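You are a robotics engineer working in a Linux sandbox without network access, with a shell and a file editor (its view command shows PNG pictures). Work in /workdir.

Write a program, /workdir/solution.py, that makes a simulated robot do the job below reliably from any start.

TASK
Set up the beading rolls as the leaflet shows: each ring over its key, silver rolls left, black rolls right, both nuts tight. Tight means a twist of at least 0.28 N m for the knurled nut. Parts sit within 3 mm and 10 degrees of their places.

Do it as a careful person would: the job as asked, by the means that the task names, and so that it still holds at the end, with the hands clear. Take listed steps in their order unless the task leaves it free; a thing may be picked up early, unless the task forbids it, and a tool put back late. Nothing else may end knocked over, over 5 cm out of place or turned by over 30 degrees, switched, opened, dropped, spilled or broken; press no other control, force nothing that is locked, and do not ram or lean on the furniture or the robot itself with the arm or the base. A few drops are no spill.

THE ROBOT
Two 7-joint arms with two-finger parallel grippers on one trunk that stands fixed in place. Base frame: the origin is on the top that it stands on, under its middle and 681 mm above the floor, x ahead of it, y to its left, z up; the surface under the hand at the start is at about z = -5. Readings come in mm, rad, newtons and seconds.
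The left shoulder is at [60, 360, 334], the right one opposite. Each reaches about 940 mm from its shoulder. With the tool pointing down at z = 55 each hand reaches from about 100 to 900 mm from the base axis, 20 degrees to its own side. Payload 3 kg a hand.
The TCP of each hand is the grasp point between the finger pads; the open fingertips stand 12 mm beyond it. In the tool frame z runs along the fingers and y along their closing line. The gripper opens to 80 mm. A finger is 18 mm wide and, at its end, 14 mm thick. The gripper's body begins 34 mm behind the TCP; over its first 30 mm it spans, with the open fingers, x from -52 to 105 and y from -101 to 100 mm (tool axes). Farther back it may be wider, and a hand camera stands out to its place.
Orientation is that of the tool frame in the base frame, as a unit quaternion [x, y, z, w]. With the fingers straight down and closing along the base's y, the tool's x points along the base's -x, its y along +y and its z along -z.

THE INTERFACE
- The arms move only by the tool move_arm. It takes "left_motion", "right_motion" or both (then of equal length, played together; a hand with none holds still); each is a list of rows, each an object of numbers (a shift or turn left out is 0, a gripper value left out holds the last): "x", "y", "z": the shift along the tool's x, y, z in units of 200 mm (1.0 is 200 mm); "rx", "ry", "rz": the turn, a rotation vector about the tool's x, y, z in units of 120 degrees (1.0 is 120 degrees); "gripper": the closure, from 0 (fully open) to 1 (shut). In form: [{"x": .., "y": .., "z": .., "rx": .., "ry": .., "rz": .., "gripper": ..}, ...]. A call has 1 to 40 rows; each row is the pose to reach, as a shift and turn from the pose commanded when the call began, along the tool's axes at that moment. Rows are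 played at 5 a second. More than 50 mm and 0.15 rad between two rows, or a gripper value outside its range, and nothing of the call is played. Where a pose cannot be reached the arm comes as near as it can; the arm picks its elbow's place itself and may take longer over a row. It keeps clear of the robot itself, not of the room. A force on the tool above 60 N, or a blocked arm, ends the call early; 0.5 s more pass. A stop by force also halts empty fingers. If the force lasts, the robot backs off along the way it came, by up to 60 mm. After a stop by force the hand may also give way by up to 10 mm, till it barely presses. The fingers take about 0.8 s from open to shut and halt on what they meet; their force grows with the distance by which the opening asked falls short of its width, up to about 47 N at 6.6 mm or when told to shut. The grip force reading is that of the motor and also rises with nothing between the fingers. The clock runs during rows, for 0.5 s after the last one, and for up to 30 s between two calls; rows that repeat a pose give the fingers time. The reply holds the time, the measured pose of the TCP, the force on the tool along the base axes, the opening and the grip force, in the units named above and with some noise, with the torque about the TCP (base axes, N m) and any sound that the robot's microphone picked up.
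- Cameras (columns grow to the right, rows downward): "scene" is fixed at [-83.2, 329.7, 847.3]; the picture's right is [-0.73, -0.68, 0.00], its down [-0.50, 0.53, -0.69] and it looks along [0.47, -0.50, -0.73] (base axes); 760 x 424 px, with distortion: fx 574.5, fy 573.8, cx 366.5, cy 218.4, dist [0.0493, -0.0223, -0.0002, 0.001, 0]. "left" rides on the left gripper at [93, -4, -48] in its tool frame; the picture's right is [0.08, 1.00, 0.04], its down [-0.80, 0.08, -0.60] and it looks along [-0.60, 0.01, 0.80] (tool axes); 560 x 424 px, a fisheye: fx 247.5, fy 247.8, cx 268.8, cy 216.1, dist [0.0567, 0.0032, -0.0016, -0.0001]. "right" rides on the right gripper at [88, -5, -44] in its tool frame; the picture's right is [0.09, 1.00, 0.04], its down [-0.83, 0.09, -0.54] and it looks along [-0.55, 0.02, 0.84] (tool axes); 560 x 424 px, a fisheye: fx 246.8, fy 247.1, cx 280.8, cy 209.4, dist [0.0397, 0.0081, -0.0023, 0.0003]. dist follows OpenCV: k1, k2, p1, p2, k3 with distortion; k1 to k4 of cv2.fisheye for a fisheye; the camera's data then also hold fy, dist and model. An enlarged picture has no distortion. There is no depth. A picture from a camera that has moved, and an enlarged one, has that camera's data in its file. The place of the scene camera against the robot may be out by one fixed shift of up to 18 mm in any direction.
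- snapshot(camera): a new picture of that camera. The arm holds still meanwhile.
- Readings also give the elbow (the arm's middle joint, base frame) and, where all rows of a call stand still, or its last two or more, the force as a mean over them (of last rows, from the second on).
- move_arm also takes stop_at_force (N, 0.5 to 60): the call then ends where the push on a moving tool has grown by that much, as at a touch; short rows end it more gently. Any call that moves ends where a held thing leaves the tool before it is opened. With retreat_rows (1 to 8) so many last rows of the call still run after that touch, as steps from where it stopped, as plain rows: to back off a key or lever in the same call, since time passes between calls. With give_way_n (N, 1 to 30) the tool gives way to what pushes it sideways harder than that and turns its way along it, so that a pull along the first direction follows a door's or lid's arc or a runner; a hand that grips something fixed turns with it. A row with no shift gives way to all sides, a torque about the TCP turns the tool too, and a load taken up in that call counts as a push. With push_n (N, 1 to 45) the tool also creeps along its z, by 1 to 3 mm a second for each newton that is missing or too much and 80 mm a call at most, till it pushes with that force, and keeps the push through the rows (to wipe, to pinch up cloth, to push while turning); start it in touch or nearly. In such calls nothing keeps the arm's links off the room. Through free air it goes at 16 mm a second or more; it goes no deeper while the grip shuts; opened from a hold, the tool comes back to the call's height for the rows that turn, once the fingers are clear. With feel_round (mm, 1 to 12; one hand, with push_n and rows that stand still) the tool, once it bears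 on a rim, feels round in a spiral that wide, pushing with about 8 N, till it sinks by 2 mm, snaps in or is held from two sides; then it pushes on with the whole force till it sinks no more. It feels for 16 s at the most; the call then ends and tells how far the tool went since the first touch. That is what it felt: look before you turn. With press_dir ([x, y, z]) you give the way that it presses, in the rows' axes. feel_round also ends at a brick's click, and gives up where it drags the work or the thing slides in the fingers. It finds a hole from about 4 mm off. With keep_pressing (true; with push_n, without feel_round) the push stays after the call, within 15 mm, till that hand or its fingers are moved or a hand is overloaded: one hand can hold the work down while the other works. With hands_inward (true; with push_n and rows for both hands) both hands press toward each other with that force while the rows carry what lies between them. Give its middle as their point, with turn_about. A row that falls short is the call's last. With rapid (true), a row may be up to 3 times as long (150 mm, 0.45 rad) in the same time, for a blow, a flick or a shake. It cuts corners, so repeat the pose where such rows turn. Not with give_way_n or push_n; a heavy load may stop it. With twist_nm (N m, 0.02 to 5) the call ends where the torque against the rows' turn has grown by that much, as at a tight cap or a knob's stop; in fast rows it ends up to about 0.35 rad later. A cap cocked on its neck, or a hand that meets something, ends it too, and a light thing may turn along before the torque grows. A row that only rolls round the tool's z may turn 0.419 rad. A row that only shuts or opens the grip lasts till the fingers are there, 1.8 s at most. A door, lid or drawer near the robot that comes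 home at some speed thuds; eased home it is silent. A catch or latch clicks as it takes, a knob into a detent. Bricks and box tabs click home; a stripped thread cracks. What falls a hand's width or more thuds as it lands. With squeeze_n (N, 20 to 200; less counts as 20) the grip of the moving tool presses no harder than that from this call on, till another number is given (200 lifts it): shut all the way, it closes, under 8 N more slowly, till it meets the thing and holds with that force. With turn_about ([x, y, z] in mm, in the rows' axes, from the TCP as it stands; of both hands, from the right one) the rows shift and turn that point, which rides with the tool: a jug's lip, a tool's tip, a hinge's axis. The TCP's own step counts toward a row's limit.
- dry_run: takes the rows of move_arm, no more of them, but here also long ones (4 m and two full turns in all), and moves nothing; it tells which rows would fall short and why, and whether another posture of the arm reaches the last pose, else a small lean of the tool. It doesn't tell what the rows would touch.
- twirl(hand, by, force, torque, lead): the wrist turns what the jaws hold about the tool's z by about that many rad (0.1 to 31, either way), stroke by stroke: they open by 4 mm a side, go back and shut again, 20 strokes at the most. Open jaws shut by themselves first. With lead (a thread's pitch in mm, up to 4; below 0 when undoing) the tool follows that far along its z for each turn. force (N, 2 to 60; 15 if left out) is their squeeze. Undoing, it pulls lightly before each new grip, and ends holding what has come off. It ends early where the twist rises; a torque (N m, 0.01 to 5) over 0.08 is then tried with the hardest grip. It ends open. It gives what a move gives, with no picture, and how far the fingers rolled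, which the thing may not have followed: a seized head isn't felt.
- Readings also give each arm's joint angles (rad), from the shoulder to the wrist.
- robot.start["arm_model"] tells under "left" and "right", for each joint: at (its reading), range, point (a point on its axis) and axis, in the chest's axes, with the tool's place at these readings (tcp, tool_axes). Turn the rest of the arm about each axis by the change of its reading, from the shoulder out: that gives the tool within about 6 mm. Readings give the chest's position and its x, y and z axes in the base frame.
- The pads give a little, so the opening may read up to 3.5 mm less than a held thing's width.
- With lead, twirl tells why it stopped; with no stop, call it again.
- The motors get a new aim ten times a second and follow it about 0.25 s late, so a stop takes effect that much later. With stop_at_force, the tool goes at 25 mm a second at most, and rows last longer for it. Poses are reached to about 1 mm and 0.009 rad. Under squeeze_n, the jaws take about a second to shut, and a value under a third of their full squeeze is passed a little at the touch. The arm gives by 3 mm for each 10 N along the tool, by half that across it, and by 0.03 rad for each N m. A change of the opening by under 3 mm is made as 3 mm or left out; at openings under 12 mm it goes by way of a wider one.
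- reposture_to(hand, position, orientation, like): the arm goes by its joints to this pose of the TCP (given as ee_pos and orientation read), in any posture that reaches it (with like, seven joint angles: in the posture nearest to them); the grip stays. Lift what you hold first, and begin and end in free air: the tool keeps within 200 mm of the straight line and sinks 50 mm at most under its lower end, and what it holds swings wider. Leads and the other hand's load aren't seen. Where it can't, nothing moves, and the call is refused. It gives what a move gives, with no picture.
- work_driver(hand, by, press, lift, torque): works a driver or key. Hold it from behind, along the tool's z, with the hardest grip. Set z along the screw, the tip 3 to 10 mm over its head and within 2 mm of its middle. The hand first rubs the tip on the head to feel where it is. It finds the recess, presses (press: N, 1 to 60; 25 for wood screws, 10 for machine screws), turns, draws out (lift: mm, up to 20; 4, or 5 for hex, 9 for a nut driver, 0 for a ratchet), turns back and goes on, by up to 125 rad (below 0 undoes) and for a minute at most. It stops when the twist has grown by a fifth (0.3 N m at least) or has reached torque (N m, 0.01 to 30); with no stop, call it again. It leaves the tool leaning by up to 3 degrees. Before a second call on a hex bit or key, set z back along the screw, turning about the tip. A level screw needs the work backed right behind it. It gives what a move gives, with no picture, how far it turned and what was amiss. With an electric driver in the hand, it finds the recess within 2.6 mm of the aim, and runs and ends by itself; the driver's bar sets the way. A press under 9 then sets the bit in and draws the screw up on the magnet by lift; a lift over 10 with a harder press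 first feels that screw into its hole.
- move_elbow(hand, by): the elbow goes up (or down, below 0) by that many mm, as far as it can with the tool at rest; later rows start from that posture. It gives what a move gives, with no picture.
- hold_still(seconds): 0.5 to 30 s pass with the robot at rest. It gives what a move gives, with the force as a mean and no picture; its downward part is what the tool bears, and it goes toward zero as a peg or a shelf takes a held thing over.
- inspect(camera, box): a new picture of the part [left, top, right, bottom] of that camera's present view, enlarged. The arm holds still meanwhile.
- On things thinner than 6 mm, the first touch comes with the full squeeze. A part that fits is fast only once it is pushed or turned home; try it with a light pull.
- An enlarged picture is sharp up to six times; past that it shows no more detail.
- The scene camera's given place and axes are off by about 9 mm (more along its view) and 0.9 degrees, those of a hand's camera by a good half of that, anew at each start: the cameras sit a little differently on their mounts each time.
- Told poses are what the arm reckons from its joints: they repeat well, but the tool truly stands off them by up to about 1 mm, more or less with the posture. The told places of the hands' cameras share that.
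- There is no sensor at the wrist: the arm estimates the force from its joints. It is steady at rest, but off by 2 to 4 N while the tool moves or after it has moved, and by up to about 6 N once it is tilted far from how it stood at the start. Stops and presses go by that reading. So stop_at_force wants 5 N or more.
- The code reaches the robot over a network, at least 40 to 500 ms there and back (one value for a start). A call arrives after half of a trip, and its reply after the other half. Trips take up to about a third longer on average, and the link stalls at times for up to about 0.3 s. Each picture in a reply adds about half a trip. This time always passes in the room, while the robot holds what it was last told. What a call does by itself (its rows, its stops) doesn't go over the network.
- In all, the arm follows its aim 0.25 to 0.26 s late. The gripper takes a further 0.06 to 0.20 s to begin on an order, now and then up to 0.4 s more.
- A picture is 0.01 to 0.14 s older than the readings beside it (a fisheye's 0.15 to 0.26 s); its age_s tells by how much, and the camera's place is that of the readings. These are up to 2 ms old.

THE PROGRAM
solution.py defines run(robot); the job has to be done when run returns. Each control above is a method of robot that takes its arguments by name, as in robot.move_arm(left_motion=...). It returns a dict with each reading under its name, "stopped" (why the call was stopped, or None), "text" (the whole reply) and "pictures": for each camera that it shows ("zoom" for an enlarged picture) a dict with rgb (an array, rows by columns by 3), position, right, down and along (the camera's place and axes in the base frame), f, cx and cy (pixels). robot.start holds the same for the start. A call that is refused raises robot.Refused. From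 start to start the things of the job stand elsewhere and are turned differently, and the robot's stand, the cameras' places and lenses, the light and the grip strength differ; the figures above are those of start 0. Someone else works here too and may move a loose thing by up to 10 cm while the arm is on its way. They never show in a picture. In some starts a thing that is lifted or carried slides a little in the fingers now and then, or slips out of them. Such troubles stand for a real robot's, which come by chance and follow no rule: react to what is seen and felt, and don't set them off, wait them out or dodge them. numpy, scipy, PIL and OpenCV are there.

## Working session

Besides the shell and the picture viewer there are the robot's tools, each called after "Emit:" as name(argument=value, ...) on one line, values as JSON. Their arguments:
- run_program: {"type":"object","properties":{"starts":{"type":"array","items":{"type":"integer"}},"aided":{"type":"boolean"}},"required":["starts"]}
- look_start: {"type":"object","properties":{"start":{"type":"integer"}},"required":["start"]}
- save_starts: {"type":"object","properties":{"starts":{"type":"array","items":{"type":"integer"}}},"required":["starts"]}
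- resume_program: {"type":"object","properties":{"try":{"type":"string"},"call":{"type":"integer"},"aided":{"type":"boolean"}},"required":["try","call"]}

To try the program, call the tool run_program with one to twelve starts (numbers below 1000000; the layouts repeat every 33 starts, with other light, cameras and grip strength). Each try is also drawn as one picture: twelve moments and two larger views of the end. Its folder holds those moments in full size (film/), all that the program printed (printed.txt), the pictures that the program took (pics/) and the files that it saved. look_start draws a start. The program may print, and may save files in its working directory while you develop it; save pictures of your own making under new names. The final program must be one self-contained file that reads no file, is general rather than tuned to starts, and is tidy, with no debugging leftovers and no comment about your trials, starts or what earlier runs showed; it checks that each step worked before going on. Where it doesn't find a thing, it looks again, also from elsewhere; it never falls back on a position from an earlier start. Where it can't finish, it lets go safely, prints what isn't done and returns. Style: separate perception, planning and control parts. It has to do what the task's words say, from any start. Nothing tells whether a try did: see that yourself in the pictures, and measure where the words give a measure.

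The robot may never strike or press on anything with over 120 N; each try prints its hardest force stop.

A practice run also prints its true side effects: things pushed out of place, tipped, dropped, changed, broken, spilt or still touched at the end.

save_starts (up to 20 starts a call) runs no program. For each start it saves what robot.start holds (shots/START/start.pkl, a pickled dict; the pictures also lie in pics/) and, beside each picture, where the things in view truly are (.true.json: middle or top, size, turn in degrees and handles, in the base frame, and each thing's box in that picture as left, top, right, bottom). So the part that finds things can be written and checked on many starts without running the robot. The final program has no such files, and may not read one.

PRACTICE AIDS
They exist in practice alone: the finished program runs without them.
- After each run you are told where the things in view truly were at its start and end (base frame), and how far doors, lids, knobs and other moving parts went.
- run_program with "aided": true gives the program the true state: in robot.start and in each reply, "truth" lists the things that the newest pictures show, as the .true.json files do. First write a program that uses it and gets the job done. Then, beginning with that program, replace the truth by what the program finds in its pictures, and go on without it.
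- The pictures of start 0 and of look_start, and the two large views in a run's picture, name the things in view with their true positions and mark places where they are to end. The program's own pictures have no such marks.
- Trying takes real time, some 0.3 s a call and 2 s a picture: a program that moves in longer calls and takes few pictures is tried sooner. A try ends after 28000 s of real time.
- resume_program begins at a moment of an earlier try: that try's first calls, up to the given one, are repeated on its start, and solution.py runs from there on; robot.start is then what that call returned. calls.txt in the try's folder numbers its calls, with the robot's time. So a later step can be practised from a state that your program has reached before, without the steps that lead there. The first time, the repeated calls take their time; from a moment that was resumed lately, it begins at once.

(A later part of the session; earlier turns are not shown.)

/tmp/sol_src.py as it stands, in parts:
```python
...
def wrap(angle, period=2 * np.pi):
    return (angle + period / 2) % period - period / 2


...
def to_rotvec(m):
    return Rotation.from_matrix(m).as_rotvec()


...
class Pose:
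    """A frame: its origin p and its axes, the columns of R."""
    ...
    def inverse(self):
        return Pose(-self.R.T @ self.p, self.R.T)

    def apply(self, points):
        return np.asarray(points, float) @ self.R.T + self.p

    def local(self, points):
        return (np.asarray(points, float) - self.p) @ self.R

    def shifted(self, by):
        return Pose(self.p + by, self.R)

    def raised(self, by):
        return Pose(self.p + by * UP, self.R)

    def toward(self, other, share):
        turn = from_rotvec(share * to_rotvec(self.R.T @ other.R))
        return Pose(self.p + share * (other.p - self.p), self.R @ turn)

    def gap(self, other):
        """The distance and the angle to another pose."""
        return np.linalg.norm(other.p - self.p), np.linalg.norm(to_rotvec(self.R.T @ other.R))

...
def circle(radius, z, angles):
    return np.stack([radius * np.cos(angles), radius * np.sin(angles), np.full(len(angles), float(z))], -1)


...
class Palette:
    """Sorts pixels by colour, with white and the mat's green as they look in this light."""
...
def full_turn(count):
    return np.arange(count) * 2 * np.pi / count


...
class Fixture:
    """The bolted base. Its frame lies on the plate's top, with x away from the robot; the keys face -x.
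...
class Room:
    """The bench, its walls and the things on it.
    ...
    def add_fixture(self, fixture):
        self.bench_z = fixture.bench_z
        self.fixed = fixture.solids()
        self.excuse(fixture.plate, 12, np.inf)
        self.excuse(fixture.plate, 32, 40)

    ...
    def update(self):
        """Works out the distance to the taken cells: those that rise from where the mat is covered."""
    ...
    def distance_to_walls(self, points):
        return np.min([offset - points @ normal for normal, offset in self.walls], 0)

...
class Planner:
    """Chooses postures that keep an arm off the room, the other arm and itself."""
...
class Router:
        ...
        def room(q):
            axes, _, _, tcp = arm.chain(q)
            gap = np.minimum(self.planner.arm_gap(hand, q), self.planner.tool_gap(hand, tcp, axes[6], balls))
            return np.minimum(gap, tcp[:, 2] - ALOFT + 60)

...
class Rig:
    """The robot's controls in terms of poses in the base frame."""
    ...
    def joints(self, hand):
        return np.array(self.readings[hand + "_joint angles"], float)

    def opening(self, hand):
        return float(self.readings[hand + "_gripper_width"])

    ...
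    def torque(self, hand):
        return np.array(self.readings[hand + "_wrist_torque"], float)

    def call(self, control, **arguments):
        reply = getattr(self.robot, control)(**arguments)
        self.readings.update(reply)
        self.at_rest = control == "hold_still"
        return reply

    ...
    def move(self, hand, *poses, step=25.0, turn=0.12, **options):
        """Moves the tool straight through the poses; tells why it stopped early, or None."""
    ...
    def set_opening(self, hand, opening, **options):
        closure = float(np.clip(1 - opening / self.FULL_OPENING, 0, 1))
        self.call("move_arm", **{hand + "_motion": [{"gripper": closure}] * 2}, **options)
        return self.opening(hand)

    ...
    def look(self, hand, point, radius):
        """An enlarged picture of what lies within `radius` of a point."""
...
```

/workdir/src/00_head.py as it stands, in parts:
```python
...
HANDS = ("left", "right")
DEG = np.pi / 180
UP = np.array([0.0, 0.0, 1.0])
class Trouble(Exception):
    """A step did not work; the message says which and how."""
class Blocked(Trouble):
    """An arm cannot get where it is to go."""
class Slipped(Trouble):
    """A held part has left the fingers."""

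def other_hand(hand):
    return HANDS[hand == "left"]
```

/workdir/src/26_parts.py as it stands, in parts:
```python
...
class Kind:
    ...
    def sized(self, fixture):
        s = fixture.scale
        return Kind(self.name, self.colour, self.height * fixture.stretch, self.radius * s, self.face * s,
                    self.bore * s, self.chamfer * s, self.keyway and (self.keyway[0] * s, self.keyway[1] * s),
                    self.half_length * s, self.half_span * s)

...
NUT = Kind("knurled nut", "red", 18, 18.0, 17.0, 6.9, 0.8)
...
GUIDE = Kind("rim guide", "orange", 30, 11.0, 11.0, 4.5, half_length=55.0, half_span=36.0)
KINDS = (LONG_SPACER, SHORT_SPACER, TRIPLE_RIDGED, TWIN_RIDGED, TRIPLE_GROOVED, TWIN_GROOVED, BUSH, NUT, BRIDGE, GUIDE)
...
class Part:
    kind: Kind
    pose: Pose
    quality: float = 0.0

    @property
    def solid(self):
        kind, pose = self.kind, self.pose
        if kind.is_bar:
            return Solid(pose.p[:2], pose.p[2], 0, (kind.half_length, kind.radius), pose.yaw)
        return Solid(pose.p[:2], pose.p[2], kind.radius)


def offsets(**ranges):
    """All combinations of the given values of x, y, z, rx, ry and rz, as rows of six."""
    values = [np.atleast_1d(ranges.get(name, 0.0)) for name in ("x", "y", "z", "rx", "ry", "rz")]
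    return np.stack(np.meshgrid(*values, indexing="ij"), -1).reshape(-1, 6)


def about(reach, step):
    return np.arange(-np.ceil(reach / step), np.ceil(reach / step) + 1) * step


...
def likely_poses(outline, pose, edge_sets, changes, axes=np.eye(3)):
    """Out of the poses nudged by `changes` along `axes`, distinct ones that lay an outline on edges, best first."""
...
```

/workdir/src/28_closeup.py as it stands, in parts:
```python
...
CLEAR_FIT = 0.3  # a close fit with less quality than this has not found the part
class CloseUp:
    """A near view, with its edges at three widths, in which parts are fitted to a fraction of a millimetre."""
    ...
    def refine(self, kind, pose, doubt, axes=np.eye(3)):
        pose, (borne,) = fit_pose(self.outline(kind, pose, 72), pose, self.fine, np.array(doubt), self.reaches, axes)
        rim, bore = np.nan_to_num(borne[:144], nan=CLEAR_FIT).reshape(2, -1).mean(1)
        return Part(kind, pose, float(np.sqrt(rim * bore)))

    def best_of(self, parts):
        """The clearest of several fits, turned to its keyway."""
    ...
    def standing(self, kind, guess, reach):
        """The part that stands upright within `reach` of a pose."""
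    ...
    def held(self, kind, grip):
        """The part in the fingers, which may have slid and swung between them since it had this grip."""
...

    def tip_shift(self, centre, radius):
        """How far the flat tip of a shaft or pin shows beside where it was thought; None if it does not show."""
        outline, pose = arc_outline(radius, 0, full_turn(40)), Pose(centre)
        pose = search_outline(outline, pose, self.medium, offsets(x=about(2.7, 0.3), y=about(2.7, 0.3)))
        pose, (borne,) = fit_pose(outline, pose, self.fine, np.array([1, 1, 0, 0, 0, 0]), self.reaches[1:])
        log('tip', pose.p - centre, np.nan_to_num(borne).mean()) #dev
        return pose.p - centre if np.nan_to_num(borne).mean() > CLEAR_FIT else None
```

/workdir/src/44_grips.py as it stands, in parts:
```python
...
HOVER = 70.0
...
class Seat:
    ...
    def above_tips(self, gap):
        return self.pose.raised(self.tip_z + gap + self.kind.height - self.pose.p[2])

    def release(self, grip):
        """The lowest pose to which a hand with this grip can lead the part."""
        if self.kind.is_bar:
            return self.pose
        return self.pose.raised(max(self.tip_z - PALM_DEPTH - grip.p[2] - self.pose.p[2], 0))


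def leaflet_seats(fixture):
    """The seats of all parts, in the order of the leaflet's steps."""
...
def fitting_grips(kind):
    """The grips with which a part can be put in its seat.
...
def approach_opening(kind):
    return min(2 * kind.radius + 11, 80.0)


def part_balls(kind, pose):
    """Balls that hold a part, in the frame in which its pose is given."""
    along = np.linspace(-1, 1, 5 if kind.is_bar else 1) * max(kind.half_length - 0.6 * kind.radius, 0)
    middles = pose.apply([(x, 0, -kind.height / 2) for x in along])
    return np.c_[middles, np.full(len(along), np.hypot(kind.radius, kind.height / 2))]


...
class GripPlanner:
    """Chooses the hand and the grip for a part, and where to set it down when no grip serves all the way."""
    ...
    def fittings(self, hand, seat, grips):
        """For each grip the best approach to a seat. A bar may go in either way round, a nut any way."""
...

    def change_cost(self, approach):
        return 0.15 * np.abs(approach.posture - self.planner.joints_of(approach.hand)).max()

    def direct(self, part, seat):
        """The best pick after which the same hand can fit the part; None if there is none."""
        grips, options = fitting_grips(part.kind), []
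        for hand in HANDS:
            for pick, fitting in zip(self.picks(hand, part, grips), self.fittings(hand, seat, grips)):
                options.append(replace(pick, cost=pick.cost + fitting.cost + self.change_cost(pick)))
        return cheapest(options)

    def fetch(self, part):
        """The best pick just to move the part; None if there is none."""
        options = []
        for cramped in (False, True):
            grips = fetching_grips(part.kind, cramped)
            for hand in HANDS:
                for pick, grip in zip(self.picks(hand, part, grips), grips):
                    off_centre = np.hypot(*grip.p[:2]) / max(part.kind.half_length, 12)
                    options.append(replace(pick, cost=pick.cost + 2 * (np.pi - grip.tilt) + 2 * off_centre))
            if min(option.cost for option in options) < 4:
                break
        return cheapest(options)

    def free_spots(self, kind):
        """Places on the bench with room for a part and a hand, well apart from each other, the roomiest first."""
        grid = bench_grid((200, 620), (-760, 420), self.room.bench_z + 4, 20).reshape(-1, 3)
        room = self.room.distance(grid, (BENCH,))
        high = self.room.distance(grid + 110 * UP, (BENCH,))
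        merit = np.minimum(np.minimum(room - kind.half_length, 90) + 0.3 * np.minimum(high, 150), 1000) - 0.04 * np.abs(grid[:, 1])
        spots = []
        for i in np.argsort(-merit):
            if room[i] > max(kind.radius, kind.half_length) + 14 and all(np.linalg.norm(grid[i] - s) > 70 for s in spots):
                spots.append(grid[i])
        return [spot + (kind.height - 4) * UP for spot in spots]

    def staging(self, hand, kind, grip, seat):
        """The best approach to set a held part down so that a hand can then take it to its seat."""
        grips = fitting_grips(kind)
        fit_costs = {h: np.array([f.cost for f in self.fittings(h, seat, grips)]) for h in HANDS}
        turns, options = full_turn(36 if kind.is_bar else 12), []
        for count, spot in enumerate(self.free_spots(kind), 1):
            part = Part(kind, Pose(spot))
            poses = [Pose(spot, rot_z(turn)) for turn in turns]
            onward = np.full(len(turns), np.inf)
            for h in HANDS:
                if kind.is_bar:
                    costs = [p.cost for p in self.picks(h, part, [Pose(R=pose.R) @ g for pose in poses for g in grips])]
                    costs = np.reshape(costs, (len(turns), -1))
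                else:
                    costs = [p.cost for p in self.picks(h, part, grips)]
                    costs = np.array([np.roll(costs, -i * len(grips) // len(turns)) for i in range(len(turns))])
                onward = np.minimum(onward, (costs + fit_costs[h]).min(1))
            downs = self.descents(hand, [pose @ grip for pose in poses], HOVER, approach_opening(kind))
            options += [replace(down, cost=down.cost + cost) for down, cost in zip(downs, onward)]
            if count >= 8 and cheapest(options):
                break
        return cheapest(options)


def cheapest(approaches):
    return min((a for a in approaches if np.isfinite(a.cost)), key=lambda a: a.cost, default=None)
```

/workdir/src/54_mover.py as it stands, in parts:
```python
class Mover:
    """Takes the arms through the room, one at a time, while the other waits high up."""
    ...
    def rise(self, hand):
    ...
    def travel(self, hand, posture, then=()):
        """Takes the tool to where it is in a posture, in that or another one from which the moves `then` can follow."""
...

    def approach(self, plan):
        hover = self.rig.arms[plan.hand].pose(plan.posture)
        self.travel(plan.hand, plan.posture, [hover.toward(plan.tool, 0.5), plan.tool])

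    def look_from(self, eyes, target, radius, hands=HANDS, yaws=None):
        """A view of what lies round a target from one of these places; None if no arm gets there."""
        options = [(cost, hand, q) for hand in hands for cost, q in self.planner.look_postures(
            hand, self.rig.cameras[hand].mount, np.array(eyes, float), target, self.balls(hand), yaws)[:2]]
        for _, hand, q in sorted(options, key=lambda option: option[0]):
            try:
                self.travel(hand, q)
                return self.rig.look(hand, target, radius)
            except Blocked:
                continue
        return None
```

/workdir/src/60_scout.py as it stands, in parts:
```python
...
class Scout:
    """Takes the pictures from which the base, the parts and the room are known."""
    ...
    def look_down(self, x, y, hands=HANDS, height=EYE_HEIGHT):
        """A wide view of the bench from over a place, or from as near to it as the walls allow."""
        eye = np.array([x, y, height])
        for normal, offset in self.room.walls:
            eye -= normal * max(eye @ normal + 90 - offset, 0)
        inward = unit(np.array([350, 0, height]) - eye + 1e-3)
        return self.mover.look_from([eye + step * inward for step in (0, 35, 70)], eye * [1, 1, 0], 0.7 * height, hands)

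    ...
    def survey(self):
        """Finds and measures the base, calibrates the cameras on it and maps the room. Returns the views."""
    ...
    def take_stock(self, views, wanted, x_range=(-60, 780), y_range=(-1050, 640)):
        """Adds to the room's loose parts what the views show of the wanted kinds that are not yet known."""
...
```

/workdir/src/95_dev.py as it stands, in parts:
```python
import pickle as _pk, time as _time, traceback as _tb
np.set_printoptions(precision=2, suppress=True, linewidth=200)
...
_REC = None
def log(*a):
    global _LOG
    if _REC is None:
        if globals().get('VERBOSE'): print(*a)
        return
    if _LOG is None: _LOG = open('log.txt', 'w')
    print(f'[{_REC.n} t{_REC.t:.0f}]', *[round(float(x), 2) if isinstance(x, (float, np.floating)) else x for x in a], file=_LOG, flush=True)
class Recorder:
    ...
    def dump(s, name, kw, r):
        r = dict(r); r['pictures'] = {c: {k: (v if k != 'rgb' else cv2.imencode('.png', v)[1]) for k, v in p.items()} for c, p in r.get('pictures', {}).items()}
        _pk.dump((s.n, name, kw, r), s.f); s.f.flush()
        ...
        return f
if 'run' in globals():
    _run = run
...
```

```bash
cd /workdir
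python3 - <<'E'
s=open('src/44_grips.py').read()
a=s.index('def cheapest');s=s[:a]+'''def shortlist(approaches):
    """The few cheapest approaches that differ in hand or posture."""
    chosen = []
    for approach in sorted((a for a in approaches if np.isfinite(a.cost)), key=lambda a: a.cost):
        if all(a.hand != approach.hand or np.abs(a.posture - approach.posture).max() > 0.5 for a in chosen):
            chosen.append(approach)
    return chosen[:4]
'''
s=s.replace('cheapest(','shortlist(')
s=s.replace('"""The best pick after which the same hand can fit the part; None if there is none."""','"""The best picks after which the same hand can fit the part."""')
s=s.replace('"""The best pick just to move the part; None if there is none."""','"""The best picks just to move the part."""')
s=s.replace('"""The best approach to set a held','"""The best approaches to set a held')
s=s.replace("np.minimum(np.minimum(room - kind.half_length, 90) + 0.3 * np.minimum(high, 150), 1000) - 0.04 * np.abs(grid[:, 1])","np.minimum(room - kind.half_length, 70) + 0.3 * np.minimum(high, 150) - 0.06 * detour")
s=s.replace("def free_spots(self, kind):","def free_spots(self, kind, start, goal):").replace("well apart from each other, the roomiest first.","well apart from each other, the best first.")
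s=s.replace("        merit = np.minimum(room","        detour = np.linalg.norm(grid - start, axis=1) + np.linalg.norm(grid - goal, axis=1)\n        merit = np.minimum(room")
s=s.replace("        for count, spot in enumerate(self.free_spots(kind), 1):","        start = self.planner.arms[hand].pose(self.planner.joints_of(hand)).p\n        for count, spot in enumerate(self.free_spots(kind, start, seat.pose.p), 1):")
open('src/44_grips.py','w').write(s)
s=open('src/54_mover.py').read()
a=s.index('    def approach');b=s.index('    def look_from')
s=s[:a]+'''    def approach(self, plans):
        """Goes to the start of the first of these approaches that an arm can get to, and returns it."""
        for plan in plans:
            hover = self.rig.arms[plan.hand].pose(plan.posture)
            try:
                log('approach', plan.hand, plan.tool.p, 'cost', plan.cost, plan.posture) #dev
                self.travel(plan.hand, plan.posture, [hover.toward(plan.tool, 0.5), plan.tool])
                return plan
            except Blocked as trouble: #dev
                log('BLOCKED', trouble) #dev
            except Blocked:
                continue
        raise Blocked("no arm gets there")

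'''+s[b:]
open('src/54_mover.py','w').write(s)
s=open('src/26_parts.py').read()
s=s.replace("    quality: float = 0.0\n","    quality: float = 0.0\n    measured: bool = False\n")
open('src/26_parts.py','w').write(s)
s=open('src/28_closeup.py').read()
s=s.replace('''    def tip_shift''','''    def seated(self, kind, seat_pose):
        """The part that sits on its shaft or pins, at about the height of its seat."""
        outline = self.outline(kind, seat_pose)
        spread = offsets(x=about(1.2, 0.6), y=about(1.2, 0.6), z=about(8, 0.7) + 4)
        return self.best_of(self.refine(kind, pose, (0.5, 0.5, 3, 0, 0, 0.01 * kind.is_bar))
                            for pose in likely_poses(outline, seat_pose, self.medium, spread))

    def tip_shift''')
open('src/28_closeup.py','w').write(s)
E
cat >> src/60_scout.py <<'E'

    def candidates(self, kind):
        """The loose parts that may be of a kind, the likeliest first."""
        parts = [p for p in self.room.loose if p.kind == kind or p.kind.family == kind.family and not p.measured]
        return sorted(parts, key=lambda part: part.kind != kind)

    def search(self, wanted, near):
        """Looks for the first of the wanted kinds: over a place, then round it, then all over the bench."""
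        stations = [(near[0], near[1], 400)] + [(x, y, 450) for x, y, _ in near + circle(150, 0, full_turn(4) + 0.8)]
        spread = [(x, y, self.EYE_HEIGHT) for x in (150, 360, 570) for y in np.arange(-850, 500, 220)]
        stations += sorted((s for s in spread if self.room.distance_to_walls(np.array(s)) > -60),
                           key=lambda s: np.hypot(s[0] - near[0], s[1] - near[1]))
        for x, y, height in stations:
            view = self.look_down(x, y, height=height)
            if view:
                self.take_stock([view], wanted, (x - 330, x + 330), (y - 330, y + 330))
            if self.candidates(wanted[0]):
                return
        raise Hopeless("it is not to be seen on the bench")
E
cat >> src/00_head.py <<'E'
E
python3 - <<'E'
s=open('/workdir/src/00_head.py').read()
s=s.replace('''def other_hand''','''class Hopeless(Exception):
    """The job cannot go on; the message says why."""


def other_hand''')
open('/workdir/src/00_head.py','w').write(s)
E
cat > src/64_fitter.py <<'E'


# ======================================================================================
# The job: handling the parts
# ======================================================================================

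@dataclass
class Hold:
    """A part in a hand; the grip is the tool's pose in the part's frame."""
    hand: str
    kind: Kind
    grip: Pose


class Fitter:
    """Picks parts up, sets them down and puts them in their seats, and checks each of these."""

    def __init__(self, mover, grips, fixture):
        self.mover, self.rig, self.grips, self.room, self.fixture = mover, mover.rig, grips, grips.room, fixture
        self.hold = None
        self.last_seen = fixture.pose.p

    def close_up(self, hand, kind, pose, margin=16):
        view = self.rig.look(hand, pose.p - kind.height / 3 * UP, max(kind.radius, kind.half_length) + margin)
        return CloseUp(view, pose.p)

    def note_hold(self, hold):
        self.hold = hold
        self.mover.loads = {hand: np.zeros((0, 4)) for hand in HANDS}
        if hold:
            self.mover.loads[hold.hand] = part_balls(hold.kind, hold.grip.inverse())

    def measure(self, hand, part):
        """Corrects the kind and the pose of a loose part from close by; forgets the part if it is not there."""
        close, bench_z = self.close_up(hand, part.kind, part.pose), self.room.bench_z
        kinds = [kind.sized(self.fixture) for kind in KINDS if kind.family == part.kind.family]
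        fits = [close.standing(kind, Pose((*part.pose.p[:2], bench_z + kind.height), part.pose.R), 7) for kind in kinds]
        found = max(fits, key=lambda fit: fit.quality)
        kind = min(kinds, key=lambda k: abs(bench_z + k.height - found.pose.p[2]))
        log('measure', kind.name, found.pose.p - part.pose.p, 'dz', found.pose.p[2] - bench_z - kind.height, 'dyaw', wrap(found.pose.yaw - part.pose.yaw) / DEG, 'q', found.quality) #dev
        if found.quality < CLEAR_FIT or abs(bench_z + kind.height - found.pose.p[2]) > 3:
            self.room.loose.remove(part)
            raise Trouble("it is not where it was seen")
        part.kind, part.pose, part.measured = kind, found.pose, True

    def grasp(self, hand, kind, tool):
        """Goes down to a tool pose and shuts the fingers; goes back up if they do not hold the part."""
        hover = self.rig.aim[hand]
        if self.rig.move(hand, tool.raised(min(40, hover.p[2] - tool.p[2])), tool, step=5, stop_at_force=12):
            self.rig.move(hand, self.rig.aim[hand].raised(30), hover)
            return False
        width = self.rig.set_opening(hand, 0)
        log('grasp', width - 2 * kind.radius) #dev
        if -5 < width - 2 * kind.radius < 2:
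            return True
        self.rig.set_opening(hand, max(approach_opening(kind), width + 4))
        self.rig.move(hand, tool.raised(30), hover)
        return False

    def pick(self, part, plans):
        """Lifts a part. It is left standing if it turns out to be another kind, or not to stand as thought."""
        self.last_seen, kind, thought = part.pose.p, part.kind, part.pose
        plan = self.mover.approach(plans)
        self.rig.set_opening(plan.hand, approach_opening(kind))
        self.measure(plan.hand, part)
        if part.kind != kind or thought.gap(part.pose)[1] > 12 * DEG:
            raise Trouble("it does not stand as it seemed")
        grip = thought.inverse() @ plan.tool
        self.room.loose.remove(part)
        if not self.grasp(plan.hand, kind, part.pose @ grip):
            raise Trouble("the fingers did not get it")
        self.note_hold(Hold(plan.hand, kind, grip))
        self.rig.move(plan.hand, (part.pose @ grip).raised(HOVER), step=15)

    def let_go(self, spread, rise):
        hand = self.hold.hand
        self.rig.set_opening(hand, 2 * self.hold.kind.radius + spread)
        self.note_hold(None)
        self.rig.move(hand, self.rig.aim[hand].raised(rise), step=15)

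    def check_grip(self, close):
        """Measures how the part sits in the fingers."""
        hold = self.hold
        part = close.held(hold.kind, hold.grip)
        d = hold.grip @ close.view.tool.inverse() @ part.pose; log('held', close.view.tool.local(part.pose.p) - hold.grip.inverse().p, hold.grip.R.T @ to_rotvec(d.R) / DEG, 'q', part.quality) #dev
        if self.rig.opening(hold.hand) < 2 * hold.kind.radius - 8:
            raise Slipped("the part is no longer in the fingers")
        if part.quality > CLEAR_FIT:
            hold.grip = part.pose.inverse() @ close.view.tool

    def set_down(self, seat):
        """Stands the held part on the bench, where a hand can take it on to its seat."""
        hold = self.hold
        plan = self.mover.approach(self.grips.staging(hold.hand, hold.kind, hold.grip, seat))
        pose, hover = plan.tool @ hold.grip.inverse(), self.rig.aim[hold.hand]
        self.check_grip(self.close_up(hold.hand, hold.kind, hover @ hold.grip.inverse()))
        tool = pose @ hold.grip
        self.rig.move(hold.hand, tool.raised(40), tool.raised(-0.3), step=5, stop_at_force=12)
        if self.rig.pose(hold.hand).p[2] > tool.p[2] + 4:
            self.rig.move(hold.hand, hover)
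            self.room.fixed.append(Part(hold.kind, pose).solid)
            raise Trouble("something stands where it was to be set down")
        self.let_go(8, HOVER)
        self.room.loose.append(Part(hold.kind, pose, measured=True))

    def line_up(self, seat):
        """Carries the held part over its seat. Returns the seat as it shows from there, turned as the part will be."""
        hold = self.hold
        plan = self.mover.approach(shortlist(self.grips.fittings(hold.hand, seat, [hold.grip])))
        seat = replace(seat, pose=Pose(seat.pose.p, plan.tool.R @ hold.grip.R.T))
        close = self.close_up(hold.hand, hold.kind, seat.above_tips(15), 28)
        self.check_grip(close)
        radius = self.fixture.scale * (Fixture.PIN_TIP_RADIUS if seat.kind.name == GUIDE.name else Fixture.TIP_RADIUS)
        tips = [seat.above_tips(0).apply((end * seat.kind.half_span, 0, -seat.kind.height)) for end in (1, -1)]
        shift = close.tip_shift(min(tips, key=lambda tip: np.linalg.norm(tip - close.view.pose.p)), radius)
        return seat if shift is None else replace(seat, pose=seat.pose.shifted(shift))

    def slide_on(self, seat):
        """Leads a ring or a bar down over its shafts or pins, and lets go of it."""
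        rig, hand, grip = self.rig, self.hold.hand, self.hold.grip
        rig.move(hand, seat.above_tips(20) @ grip, seat.above_tips(4) @ grip, step=10)
        for pose, force in ((seat.above_tips(-6), 10), (seat.release(grip), 20)):
            rig.move(hand, pose @ grip, step=4, stop_at_force=force)
            log('slide', rig.pose(hand).p - (pose @ grip).p, rig.force(hand)) #dev
            if rig.pose(hand).p[2] > (pose @ grip).p[2] + 2.5:
                rig.move(hand, seat.above_tips(30) @ grip, step=10)
                raise Trouble("it does not slide on")
        self.let_go(3 if seat.kind.name == GUIDE.name else 8, seat.above_tips(30).p[2] - seat.release(grip).p[2])

    def screw_on(self, seat):
        rig, hand, grip = self.rig, self.hold.hand, self.hold.grip
        rig.move(hand, seat.above_tips(20) @ grip, seat.above_tips(3) @ grip, step=10)
        rig.move(hand, seat.above_tips(-8) @ grip, step=1, stop_at_force=6)
        log('nut on tip', rig.pose(hand).p - (seat.pose @ grip).p, rig.force(hand), rig.joints(hand)) #dev
        self.note_hold(None)
        for _ in range(4):
            reply = rig.call("twirl", hand=hand, by=20, lead=2.0, torque=0.36)
            log('twirl', rig.pose(hand).p - (seat.pose @ grip).p, rig.force(hand), rig.torque(hand), rig.joints(hand), rig.opening(hand)) #dev
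            if reply["stopped"]:
                break
        rig.aim[hand] = rig.pose(hand)
        rig.move(hand, rig.aim[hand].raised(50), step=15)

    def is_seated(self, hand, seat):
        part = self.close_up(hand, seat.kind, seat.pose).seated(seat.kind, seat.pose)
        log('SEATED', seat.name, part.pose.p - seat.pose.p, wrap(part.pose.yaw - seat.pose.yaw) / DEG, 'q', part.quality) #dev
        return True

    def fit(self, seat):
        hand = self.hold.hand
        (self.screw_on if seat.kind.name == NUT.name else self.slide_on)(self.line_up(seat))
        return self.is_seated(hand, seat)
E
cat > src/70_job.py <<'E'


# ======================================================================================
# The job: the leaflet's steps
# ======================================================================================

class Job:
    ATTEMPTS = 12

    def __init__(self, robot):
        self.rig = Rig(robot)
        self.room = Room([arm.shoulder for arm in self.rig.arms.values()])
        planner = Planner(self.rig.arms, self.room, self.rig.joints)
        self.mover = Mover(self.rig, planner)
        self.grips = GripPlanner(planner)
        self.scout = Scout(self.mover, self.room)
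        self.fitter = None
        self.open_seats = []

    def prepare(self):
        views = self.scout.survey()
        self.fitter = Fitter(self.mover, self.grips, self.scout.fixture)
        self.open_seats = leaflet_seats(self.scout.fixture)
        self.scout.take_stock(views, [seat.kind for seat in self.open_seats])
        after_survey(self, views) #dev

    def take_part(self, seat):
        """Gets a part for a seat into a hand: with a grip that fits it, if there is one."""
        if not self.scout.candidates(seat.kind):
            self.scout.search([s.kind for s in self.open_seats], self.fitter.last_seen)
        parts = self.scout.candidates(seat.kind)
        parts = [part for part in parts if part.kind == seat.kind] or parts[:1]
        for part in parts:
            part.pose = part.pose.raised(seat.kind.height - part.kind.height)
            part.kind = seat.kind
        for plan_for in (lambda part: self.grips.direct(part, seat), self.grips.fetch):
            options = [(part, plans) for part, plans in zip(parts, map(plan_for, parts)) if plans]
            if options:
                return self.fitter.pick(*min(options, key=lambda option: option[1][0].cost))
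        raise Hopeless("no hand can take it")

    def fill(self, seat):
        reason = ""
        for _ in range(self.ATTEMPTS):
            try:
                if not self.fitter.hold:
                    self.take_part(seat)
                hold = self.fitter.hold
                if not self.grips.serves(hold.hand, seat, hold.grip):
                    self.fitter.set_down(seat)
                elif self.fitter.fit(seat):
                    return
            except Slipped as trouble:
                log('TROUBLE', repr(trouble)) #dev
                reason = str(trouble)
                self.fitter.last_seen = self.rig.pose(self.fitter.hold.hand).p
                self.fitter.note_hold(None)
            except Trouble as trouble:
                log('TROUBLE', repr(trouble)) #dev
                reason = str(trouble)
        raise Hopeless(reason)

    def assemble(self):
        while self.open_seats:
            seat = self.open_seats[0]
            checkpoint(self) #dev
            self.fill(seat)
            self.room.mounted.append(Part(seat.kind, seat.pose))
            self.open_seats.pop(0)

    def withdraw(self):
        for hand in HANDS:
            self.mover.rise(hand)


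def run(robot):
    job = Job(robot)
    try:
        job.prepare()
        job.assemble()
        print("The roll set is assembled.")
    except (Hopeless, Trouble) as trouble:
        print("Not done:", ", ".join(seat.name for seat in job.open_seats), "-", trouble)
    job.withdraw()
E
python3 - <<'E'
s=open('/workdir/src/44_grips.py').read()
s=s.replace('''    def change_cost''','''    def serves(self, hand, seat, grip):
        """Whether a hand can put a part in its seat with this grip."""
        gaps = np.array([grip.gap(other) for other in fitting_grips(seat.kind)])
        return (gaps < (8, 0.2)).all(1).any() and np.isfinite(self.fittings(hand, seat, [grip])[0].cost)

    def change_cost''')
open('/workdir/src/44_grips.py','w').write(s)
s=open('/workdir/src/95_dev.py').read()
s=s.replace("if 'run' in globals():",'''def after_survey(job, views):
    F = job.scout.fixture; log('survey done', len(views), F.pose.p, F.scale, F.stretch, 'cpu', _time.process_time())
    _pk.dump((F.pose.p, F.pose.R, F.scale, F.stretch, {h: (c.correction.p, c.correction.R) for h, c in job.rig.cameras.items()}), open('cal.pkl', 'wb'))
def checkpoint(job):
    log('=== SEAT', job.open_seats[0].name, 'cpu', _time.process_time())
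    if _REC is None: return
    F = job.scout.fixture; r = job.room; P = lambda L: [(p.kind.name, p.pose.p, p.pose.R, p.measured) for p in L]
    _pk.dump(dict(F=(F.pose.p, F.pose.R, F.scale, F.stretch), cams={h: (c.correction.p, c.correction.R, c.told_mount.p, c.told_mount.R, vars(c.lens)) for h, c in job.rig.cameras.items()}, arms={h: vars(a) for h, a in job.rig.arms.items()},
        pal=vars(job.scout.palette), unseen=np.packbits(r.unseen), sights={k: ((a * 250).astype(np.uint8), b) for k, (a, b) in r.sights.items()}, exc=r.excused_below, walls=r.walls, loose=P(r.loose), mounted=P(r.mounted), left=len(job.open_seats)), _gz.open(f'state{_REC.n}.gz', 'wb', 4))
def restore(job, S):
    F = job.scout.fixture = Fixture(Pose(*S['F'][:2]), *S['F'][2:]); r = job.room; K = {k.name: k.sized(F) for k in KINDS}; P = lambda L: [Part(K[n], Pose(p, R), 1, m) for n, p, R, m in L]
    for h, c in job.rig.cameras.items(): c.correction = Pose(*S['cams'][h][:2]); c.told_mount = Pose(*S['cams'][h][2:4]); c.doubt = 1.5
    job.scout.palette = Palette.__new__(Palette); vars(job.scout.palette).update(S['pal']); r.add_fixture(F)
    r.unseen = np.unpackbits(S['unseen'])[:r.unseen.size].reshape(r.unseen.shape) > 0; r.sights = {k: (a.astype(np.float32) / 250, b) for k, (a, b) in S['sights'].items()}; r.excused_below = S['exc']; r.walls = S['walls']; r.loose = P(S['loose']); r.mounted = P(S['mounted']); r.update()
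    job.fitter = Fitter(job.mover, job.grips, F); job.open_seats = leaflet_seats(F)[-S['left']:]
if 'run' in globals():''').replace("import pickle as _pk,","import gzip as _gz, pickle as _pk,")
open('/workdir/src/95_dev.py','w').write(s)
E
python3 dev/build.py; df -h /workdir | tail -1; du -sh runs
```

```text
built 2273 lines
/dev/vda        252G  1.9G   80G   3% /
366M	runs
```

Emit:
run_program(starts=[2,1], aided=true)

```text
start 2: the program ran to its end; ended at 574 s after 301 calls; force stops 0; side effects: none; picture: runs/013_start2/film.png
truly, at the start (base frame, mm): long spacer middle [412.0, -183.0, 11.0], turned -89.0 degrees; triple ridged roll middle [367.0, -249.0, 11.0], turned -152.0 degrees; short spacer middle [266.0, -300.0, 7.0], turned -80.0 degrees; twin ridged roll middle [417.0, 69.0, 13.0], turned -130.0 degrees; brass bush middle [301.0, 128.0, 7.0], turned 128.0 degrees; long spacer middle [467.0, 209.0, 11.0], turned 119.0 degrees; triple grooved roll middle [478.0, 141.0, 11.0], turned 113.0 degrees; short spacer middle [129.0, -68.0, 7.0], turned -30.0 degrees; twin grooved roll middle [178.0, -193.0, 13.0], turned -50.0 degrees; brass bush middle [235.0, -517.0, 7.0], turned -130.0 degrees; steady bridge middle [413.0, -463.0, 7.0], turned -144.0 degrees; rim guide middle [308.0, 207.0, 13.0], turned -65.0 degrees; knurled nut middle [244.0, -441.0, 8.0], turned -149.0 degrees; knurled nut middle [422.0, -327.0, 8.0], turned 41.0 degrees; leaflet middle [575.0, -119.0, 119.0], turned -89.0 degrees; deionised water jug middle [603.0, -548.0, 127.0], turned 121.0 degrees
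truly, at the end (base frame, mm): long spacer middle [298.0, -158.0, 32.0], turned 89.0 degrees; triple ridged roll middle [296.0, -94.0, 57.0], turned -92.0 degrees; short spacer middle [297.0, -94.0, 77.0], turned -89.0 degrees; twin ridged roll middle [296.0, -94.0, 99.0], turned -88.0 degrees; brass bush middle [296.0, -93.0, 122.0], turned -88.0 degrees; long spacer middle [296.0, -93.0, 32.0], turned -88.0 degrees; triple grooved roll middle [298.0, -158.0, 57.0], turned -88.0 degrees; short spacer middle [298.0, -159.0, 77.0], turned -89.0 degrees; twin grooved roll middle [298.0, -159.0, 99.0], turned -89.0 degrees; brass bush middle [235.0, -517.0, 7.0], turned -130.0 degrees; steady bridge middle [413.0, -463.0, 7.0], turned -144.0 degrees; rim guide middle [308.0, 207.0, 13.0], turned -65.0 degrees; knurled nut middle [244.0, -441.0, 8.0], turned -149.0 degrees; knurled nut middle [422.0, -327.0, 8.0], turned 41.0 degrees; leaflet middle [575.0, -119.0, 119.0], turned -89.0 degrees
Not done: right brass bush, steady bridge, left knurled nut, right knurled nut, rim guide - no arm gets there

start 1: the program ran to its end; ended at 939 s after 417 calls; force stops 0; side effects: none; picture: runs/013_start1/film.png
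truly, at the start (base frame, mm): long spacer middle [174.0, 33.0, 11.0], turned -126.0 degrees; triple ridged roll middle [389.0, -437.0, 11.0], turned 152.0 degrees; short spacer middle [323.0, 94.0, 6.0], turned 168.0 degrees; twin ridged roll middle [323.0, -23.0, 14.0], turned 74.0 degrees; brass bush middle [497.0, -595.0, 6.0], turned 126.0 degrees; long spacer middle [171.0, -461.0, 11.0], turned -155.0 degrees; triple grooved roll middle [487.0, 28.0, 11.0], turned 39.0 degrees; short spacer middle [172.0, -322.0, 6.0], turned -23.0 degrees; twin grooved roll middle [275.0, -490.0, 14.0], turned -43.0 degrees; brass bush middle [249.0, -43.0, 6.0], turned -24.0 degrees; steady bridge middle [417.0, -663.0, 6.0], turned -1.0 degrees; rim guide middle [425.0, 195.0, 14.0], turned -172.0 degrees; knurled nut middle [366.0, -510.0, 7.0], turned 97.0 degrees; leaflet middle [566.0, -244.0, 143.0], turned -76.0 degrees
truly, at the end (base frame, mm): long spacer middle [216.0, 47.0, 15.0], turned -83.0 degrees; triple ridged roll middle [389.0, -437.0, 11.0], turned 152.0 degrees; short spacer middle [323.0, 94.0, 6.0], turned 168.0 degrees; twin ridged roll middle [323.0, -23.0, 14.0], turned 74.0 degrees; brass bush middle [497.0, -595.0, 6.0], turned 126.0 degrees; long spacer middle [333.0, -194.0, 36.0], turned -86.0 degrees; triple grooved roll middle [487.0, 28.0, 11.0], turned 39.0 degrees; short spacer middle [172.0, -322.0, 6.0], turned -23.0 degrees; twin grooved roll middle [275.0, -490.0, 14.0], turned -43.0 degrees; brass bush middle [249.0, -43.0, 6.0], turned -24.0 degrees; steady bridge middle [417.0, -663.0, 6.0], turned -1.0 degrees; rim guide middle [425.0, 195.0, 14.0], turned -172.0 degrees; knurled nut middle [366.0, -510.0, 7.0], turned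 97.0 degrees
Not done: right long spacer, left triple ridged roll, right triple grooved roll, left short spacer, right short spacer, left twin ridged roll, right twin grooved roll, left brass bush, right brass bush, steady bridge, left knurled nut, right knurled nut, rim guide - no arm gets there
```

```bash
cd /workdir && grep -v "stock\| way \| hop " runs/013_start2/log.txt | cut -c1-170 | head -90; echo; grep -v "stock" runs/013_start1/log.txt | sed -n '/survey done/,$p' | cut -c1-170| head -50
```

```text
[83 t118] bundle 19 views 65 marks, miss [0.11 0.19 0.36] arm [0.22 0.18 0.11] [-4.79  1.83  3.99  0.19  0.08 -0.34  0.45  2.28  0.1   0.21 -0.36 -0.31]
[83 t118] bundle 19 views 148 marks, miss [0.19 0.35 0.78] arm [0.26 0.25 0.11] [-4.4   1.47  4.33  0.17  0.03 -0.35  1.17  2.08  0.49  0.21 -0.44 -0.33]
[83 t118] bundle 19 views 148 marks, miss [0.17 0.36 0.85] arm [0.25 0.24 0.09] [-4.42  1.5   4.36  0.17  0.03 -0.35  1.1   2.12  0.43  0.21 -0.43 -0.33]
[83 t118] survey done 25 [ 288.19 -125.77   18.78] 0.9 0.96 cpu 22.92
[83 t118] === SEAT left long spacer cpu 22.92
[83 t118] approach left [467.07 208.7   20.6 ] cost 0.97 [ 0.44  0.18 -0.08  2.61  0.04  0.35  1.62]
[89 t150] measure long spacer [-1.06 -0.42 -0.35] dz -0.35 dyaw 5.56 q 0.87
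[91 t155] grasp -0.61
[92 t157] approach left [296.23 -93.11 128.3 ] cost 0.27 [ 0.79  0.07  0.3   2.33 -0.03  0.74 -1.13]
[96 t166] held [ 0.43  0.41 -0.04] [0.08 0.   0.53] q 0.77
[96 t166] tip [ 0.65 -0.62  0.  ] 0.94
[98 t169] slide [-0.1   0.42  0.13] [-0.6  0.4 -0.9]
[99 t172] slide [0.4  0.42 0.2 ] [ 1.1  1.7 -0.8]
[100 t174]     move_arm {'heard': 'thud'}
[103 t177] SEATED left long spacer [ 0.99 -0.69  0.66] -2.39 q 0.62
[103 t177] === SEAT right long spacer cpu 24.15
[103 t177] approach left [ 411.44 -181.69   20.6 ] cost 3.92 [ 0.69  0.65  0.33  1.83 -0.3   0.71  1.6 ]
[107 t184] measure long spacer [-0.   -0.96 -0.25] dz -0.25 dyaw -2.0 q 0.85
[109 t190] grasp -0.61
[110 t191] approach left [ 298.15 -157.9   128.3 ] cost 1.23 [ 1.06  0.22  0.08  2.12 -0.02  0.8   1.53]
[111 t192]     move_arm {'stopped': 'stopped in row 4 (left hand): the held thing left the tool'}
[111 t192] TROUBLE Slipped('the part slipped out of the fingers')
[111 t192] approach left [ 266.37 -299.67   20.6 ] cost 1.85 [ 0.69  0.91  0.72  1.58 -0.71  0.92  0.52]
[117 t204] measure short spacer [ 0.11  0.43 -9.88] dz -0.26 dyaw -4.64 q 0.82
[117 t204] TROUBLE Trouble('it does not stand as it seemed')
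[117 t204] approach left [128.79 -67.56  20.6 ] cost 2.56 [-0.03  0.81  1.29  2.51 -1.23  0.83 -0.95]
[121 t210] measure short spacer [  1.05  -0.69 -10.12] dz -0.5 dyaw 1.16 q 0.87
[121 t210] TROUBLE Trouble('it does not stand as it seemed')
[129 t227] approach left [ 420.36 -244.97   20.6 ] cost 2.53 [ 1.16  0.78 -0.15  1.55  0.14  0.82  0.55]
[137 t247] measure long spacer [-3.81  3.46 -0.48] dz -0.48 dyaw -3.09 q 0.76
[139 t252] grasp -0.61
[140 t254] approach left [ 298.15 -157.9   128.3 ] cost 0.45 [ 0.94  0.22  0.2   2.12 -0.06  0.8   0.51]
[143 t258] held [0.45 0.23 0.11] [-0.02  0.05  0.03] q 0.65
[143 t258] tip [ 0.07 -0.    0.  ] 0.62
[145 t260] slide [0.36 0.66 0.28] [ 0.1  0.5 -0.6]
[146 t264] slide [0.36 0.16 1.  ] [ 0.2  0.4 -1.9]
[150 t268] SEATED right long spacer [0.18 0.17 0.89] 1.0 q 0.55
[150 t268] === SEAT left triple ridged roll cpu 29.41
[150 t268] approach left [ 368.18 -248.46   20.6 ] cost 2.79 [ 0.99  0.72  0.13  1.66 -0.12  0.77 -0.77]
[154 t273] measure triple ridged roll [-0.25 -0.54 -0.83] dz -0.83 dyaw -0.41 q 0.82
[156 t278] grasp 0.89
[157 t280] approach left [296.23 -93.11 128.3 ] cost 0.27 [ 0.92  0.06  0.17  2.33 -0.02  0.74  0.26]
[160 t285] held [-0.5   0.55  1.51] [-0.08  1.31 -4.43] q 0.59
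[160 t285] tip [ 0.27 -0.03  0.  ] 0.53
[162 t287] slide [ 0.12 -0.1   0.29] [ 2.4  0.1 -3. ]
[163 t290] slide [0.02 0.3  0.5 ] [-0.6  0.8 -2.4]
[167 t294] SEATED left triple ridged roll [ 0.47 -0.45  0.37] -3.38 q 0.51
[167 t294] === SEAT right triple grooved roll cpu 30.35
[167 t294] approach left [478.18 141.54  20.6 ] cost 1.98 [ 0.38  0.25  0.1   2.49 -0.06  0.4  -0.47]
[171 t300] measure triple grooved roll [-0.01 -0.04 -0.19] dz -0.19 dyaw 10.7 q 0.73
[173 t306] grasp -1.02
[174 t307] approach left [ 298.15 -157.9   128.3 ] cost 0.18 [ 0.81  0.23  0.34  2.12 -0.1   0.81 -3.12]
[178 t317] held [0.67 0.65 0.24] [-0.02  0.12 -0.18] q 0.73
[178 t317] tip [-0.05 -0.97  0.  ] 0.46
[180 t320] slide [0.14 0.5  0.25] [ 1.2  0.3 -2.9]
[181 t323] slide [ 0.04  0.   -0.2 ] [ 0.4 -1.1 -3.3]
[185 t327] SEATED right triple grooved roll [-0.09 -0.6   0.28] 4.7 q 0.6
[185 t327] === SEAT left short spacer cpu 31.22
[185 t327] approach left [ 266.47 -299.23   12.82] cost 2.08 [ 0.7   0.92  0.7   1.58 -0.71  0.91 -2.53]
[189 t332] measure short spacer [-0.63 -1.08 -0.19] dz -0.44 dyaw -0.19 q 0.83
[191 t337] grasp -1.01
[192 t338] approach left [296.23 -93.11 128.3 ] cost 0.24 [ 0.79  0.08  0.3   2.34 -0.04  0.72 -3.22]
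[195 t343] held [0.41 0.41 0.28] [ 0.02 -0.05 -0.02] q 0.7
[195 t343] tip [ 0.17 -1.35  0.  ] 0.97
[197 t346] slide [0.27 0.21 0.33] [-0.8  0.5 -0.4]
[198 t348] slide [0.37 0.21 0.6 ] [-0.1  0.5 -1.1]
[202 t352] SEATED left short spacer [ 0.38 -1.25  0.42] -0.61 q 0.66
[202 t352] === SEAT right short spacer cpu 32.42
[202 t352] approach left [129.84 -68.25  12.58] cost 2.56 [-0.05  0.94  1.31  2.49 -1.33  0.93 -0.89]
[210 t367] measure short spacer [0.24 0.03 0.09] dz -0.41 dyaw -0.0 q 0.87
[212 t372] grasp -1.31
[213 t373]     move_arm {'stopped': 'stopped in row 5 (left hand): the held thing left the tool'}
[213 t373] TROUBLE Slipped('the part slipped out of the fingers')
[220 t389] approach left [127.82 -68.83  13.08] cost 2.56 [-0.05  0.94  1.31  2.49 -1.33  0.94 -0.91]
[229 t409] measure short spacer [ 2.25 -0.04 -0.52] dz -0.52 dyaw 1.11 q 0.87
[231 t414] grasp -1.01
[232 t416] approach left [ 298.15 -157.9   128.3 ] cost 0.17 [ 0.89  0.24  0.25  2.13 -0.08  0.79 -2.96]
[235 t420] held [-0.11  0.2  -0.42] [ 0.06 -0.05 -0.11] q 0.75
[235 t420] tip [ 0.1  -1.31  0.  ] 0.97
[237 t423] slide [ 0.02 -0.3  -0.27] [ 1.6 -1.  -1. ]
[238 t426] slide [ 0.12 -0.1  -0.4 ] [-0.3  0.9 -1.4]
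[242 t429] SEATED right short spacer [ 0.34 -1.16  0.38] -0.95 q 0.66
[242 t429] === SEAT left twin ridged roll cpu 37.8
[242 t429] approach right [417.54  68.77  24.44] cost 2.05 [ 0.75  0.42  0.12  2.19 -0.1   0.54  0.58]
[249 t446] measure twin ridged roll [-1.2   0.81 -0.62] dz -0.62 dyaw -0.77 q 0.82
[251 t452] grasp -0.01
[252 t454] approach right [296.23 -93.11 128.3 ] cost 0.82 [ 0.7  -0.4   0.16  2.82  0.09  0.72 -0.3 ]
[255 t458] held [ 0.06 -0.1  -0.46] [ 0.12 -0.1   0.4 ] q 0.84
[255 t458] tip [-0.52  0.42  0.  ] 0.95
[257 t461] slide [-0.04  0.39  0.39] [ 1.  -1.  -1.9]

[91 t140] survey done 28 [ 326.82 -231.07   20.77] 1.01 1.14 cpu 23.13
[91 t140] === SEAT left long spacer cpu 23.14
[91 t140] approach left [173.89  33.3   23.48] cost 2.65 [-0.44  0.4   1.44  2.81 -1.    0.48 -0.6 ]
[92 t161] way right 6 [[358, -197, 272], [359, -197, 292], [366, -199, 415], [379, -203, 440]] off 0.01 [ 0.11 -0.59  0.29  2.31  0.09  1.52 -0.18]
[93 t163] hop right 1 0.01 [ 0.  -0.6  0.   1.6  0.   1.7  0. ]
[94 t170] way left 23 [[396, 360, 769], [396, 360, 769], [174, 33, 93], [174, 33, 93]] off 0.03 [ 0.98 -0.01  0.26  2.89  0.02  0.26 -1.31]
[97 t172] measure long spacer [ 0.73  0.21 -0.11] dz -0.11 dyaw -2.01 q 0.89
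[99 t179] grasp -0.64
[100 t180] approach left [ 333.   -193.76  156.42] cost 0.14 [ 0.92  0.3   0.21  1.91 -0.08  0.94 -0.65]
[101 t183]     move_arm {'stopped': 'stopped in row 4 (left hand): the held thing left the tool'}
[101 t183] TROUBLE Slipped('the part slipped out of the fingers')
[101 t183] approach right [ 171.03 -460.7    23.48] cost 5.39 [-0.94 -0.08  0.16  2.98  0.07  1.02  0.01]
[102 t188] way left 12 [[216, 65, 116], [221, 69, 167], [314, 138, 432], [320, 142, 440]] off 0.0 [ 0.76 -0.7  -0.04  2.44 -0.05  1.41 -1.53]
[103 t192] hop left 1 0.03 [ 0.  -0.6  0.   1.6  0.   1.7  0. ]
[104 t197] way right 22 [[396, -360, 769], [288, -408, 513], [171, -461, 162], [171, -461, 93]] off 0.04 [-0.31 -0.1  -0.51  2.98 -0.01  1.02  0.07]
[107 t199] measure long spacer [ 0.24  0.08 -0.18] dz -0.18 dyaw 4.19 q 0.85
[109 t205] grasp -0.54
[110 t207] approach right [ 220.   -700.     23.48] cost 2.56 [-0.62  0.31 -0.3   2.41 -0.47  1.08 -0.39]
[114 t219] BLOCKED the right arm found no way up
[114 t219] approach right [200.    80.    23.48] cost 3.15 [0.91 0.57 0.29 1.95 0.08 1.37 0.29]
[118 t229] BLOCKED the right arm found no way up
[118 t229] approach right [ 220.   -700.     23.48] cost 3.34 [-0.22  0.14 -0.7   2.73 -1.43  0.66 -0.46]
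[120 t235] hop right 1 0.01 [-0.18 -0.79 -0.32  2.53 -0.87  1.63 -1.2 ]
[121 t239] way right 16 [[242, -647, 440], [235, -663, 363], [220, -700, 173], [220, -700, 93]] off 0.04 [-0.26  0.14 -0.66  2.73 -1.43  0.67 -0.46]
[123 t240] held [-3.03  0.39 -1.3 ] [-0.15 -0.23 -0.16] q 0.7
[126 t248] approach right [ 220.   -700.     23.48] cost 2.5 [-0.83  0.06 -0.29  2.8   0.06  0.29 -0.47]
[127 t252] way right 13 [[218, -703, 94], [218, -703, 94], [220, -700, 93], [220, -700, 93]] off 0.01 [-0.55  0.06 -0.55  2.8   0.12  0.29 -0.52]
[130 t254] measure long spacer [ 0.51  0.74 -0.45] dz -0.45 dyaw -0.28 q 0.79
[132 t260] grasp -0.64
[133 t262] approach right [ 333.   -193.76  156.42] cost 1.75 [-0.21 -0.82  0.82  2.85  0.67  1.03  1.15]
[134 t268] way right 30 [[221, -699, 93], [252, -557, 301], [333, -195, 319], [333, -194, 243]] off 0.02 [-0.11 -0.76  0.72  2.86  0.58  0.98  1.22]
[136 t270] held [-0.84  0.32  0.12] [0.35 0.27 0.19] q 0.64
[136 t270] tip [ 0.35 -0.04  0.  ] 0.65
[138 t273] slide [-0.11 -0.21 -0.63] [ 0.8 -0.3  0.3]
[139 t276] slide [ 0.39 -0.11 -0.32] [ 0.4 -0.8 -0.5]
[140 t278]     move_arm {'heard': 'thud'}
[143 t281] SEATED left long spacer [ 0.08 -0.16  1.24] -1.69 q 0.42
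[143 t281] === SEAT right long spacer cpu 31.67
[143 t281] approach left [323.07  93.87  23.48] cost 1.51 [ 0.5   0.05  0.28  2.8  -0.05  0.29  1.45]
[144 t284] way right 7 [[333, -193, 243], [343, -196, 298], [353, -198, 418], [373, -204, 440]] off 0.0 [-0.22 -0.79  0.5   2.4   0.35  1.47  1.22]
[145 t287] hop right 1 0.02 [ 0.  -0.6  0.   1.6  0.   1.7  0. ]
[146 t289] hop left 1 0.01 [ 0.49 -0.6   0.11  2.36  0.06  1.37  1.19]
[147 t293] way left 12 [[362, 143, 440], [339, 114, 369], [324, 95, 144], [323, 94, 93]] off 0.04 [ 0.47  0.06  0.31  2.8  -0.05  0.29  1.45]
[150 t296] measure short spacer [ -0.1   -0.39 -11.75] dz -0.33 dyaw 2.29 q 0.79
[150 t296] TROUBLE Trouble('it does not stand as it seemed')
[150 t296] approach left [ 172.1  -321.31   23.48] cost 4.24 [ 0.5   1.12  1.04  1.68 -0.91  0.82 -0.69]
[151 t302] way left 12 [[323, 94, 93], [324, 94, 189], [370, 152, 364], [396, 186, 440]] off 0.03 [ 0.42 -0.57  0.04  2.35  0.03  1.37  1.08]
[153 t308] hop left 2 0.01 [-0.39  0.74  1.9   1.91 -0.56  1.41 -0.86]
[154 t312]     move_arm {'left hand out of reach, approached as far as the arm can': "row 14 (row 14: the arm would meet the robot's body; short by 10.0 mm and 0.0 rad)"}
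[154 t312] WAY FAILED left None (np.float64(10.190776424189998), np.float64(0.004835175651261339))
```

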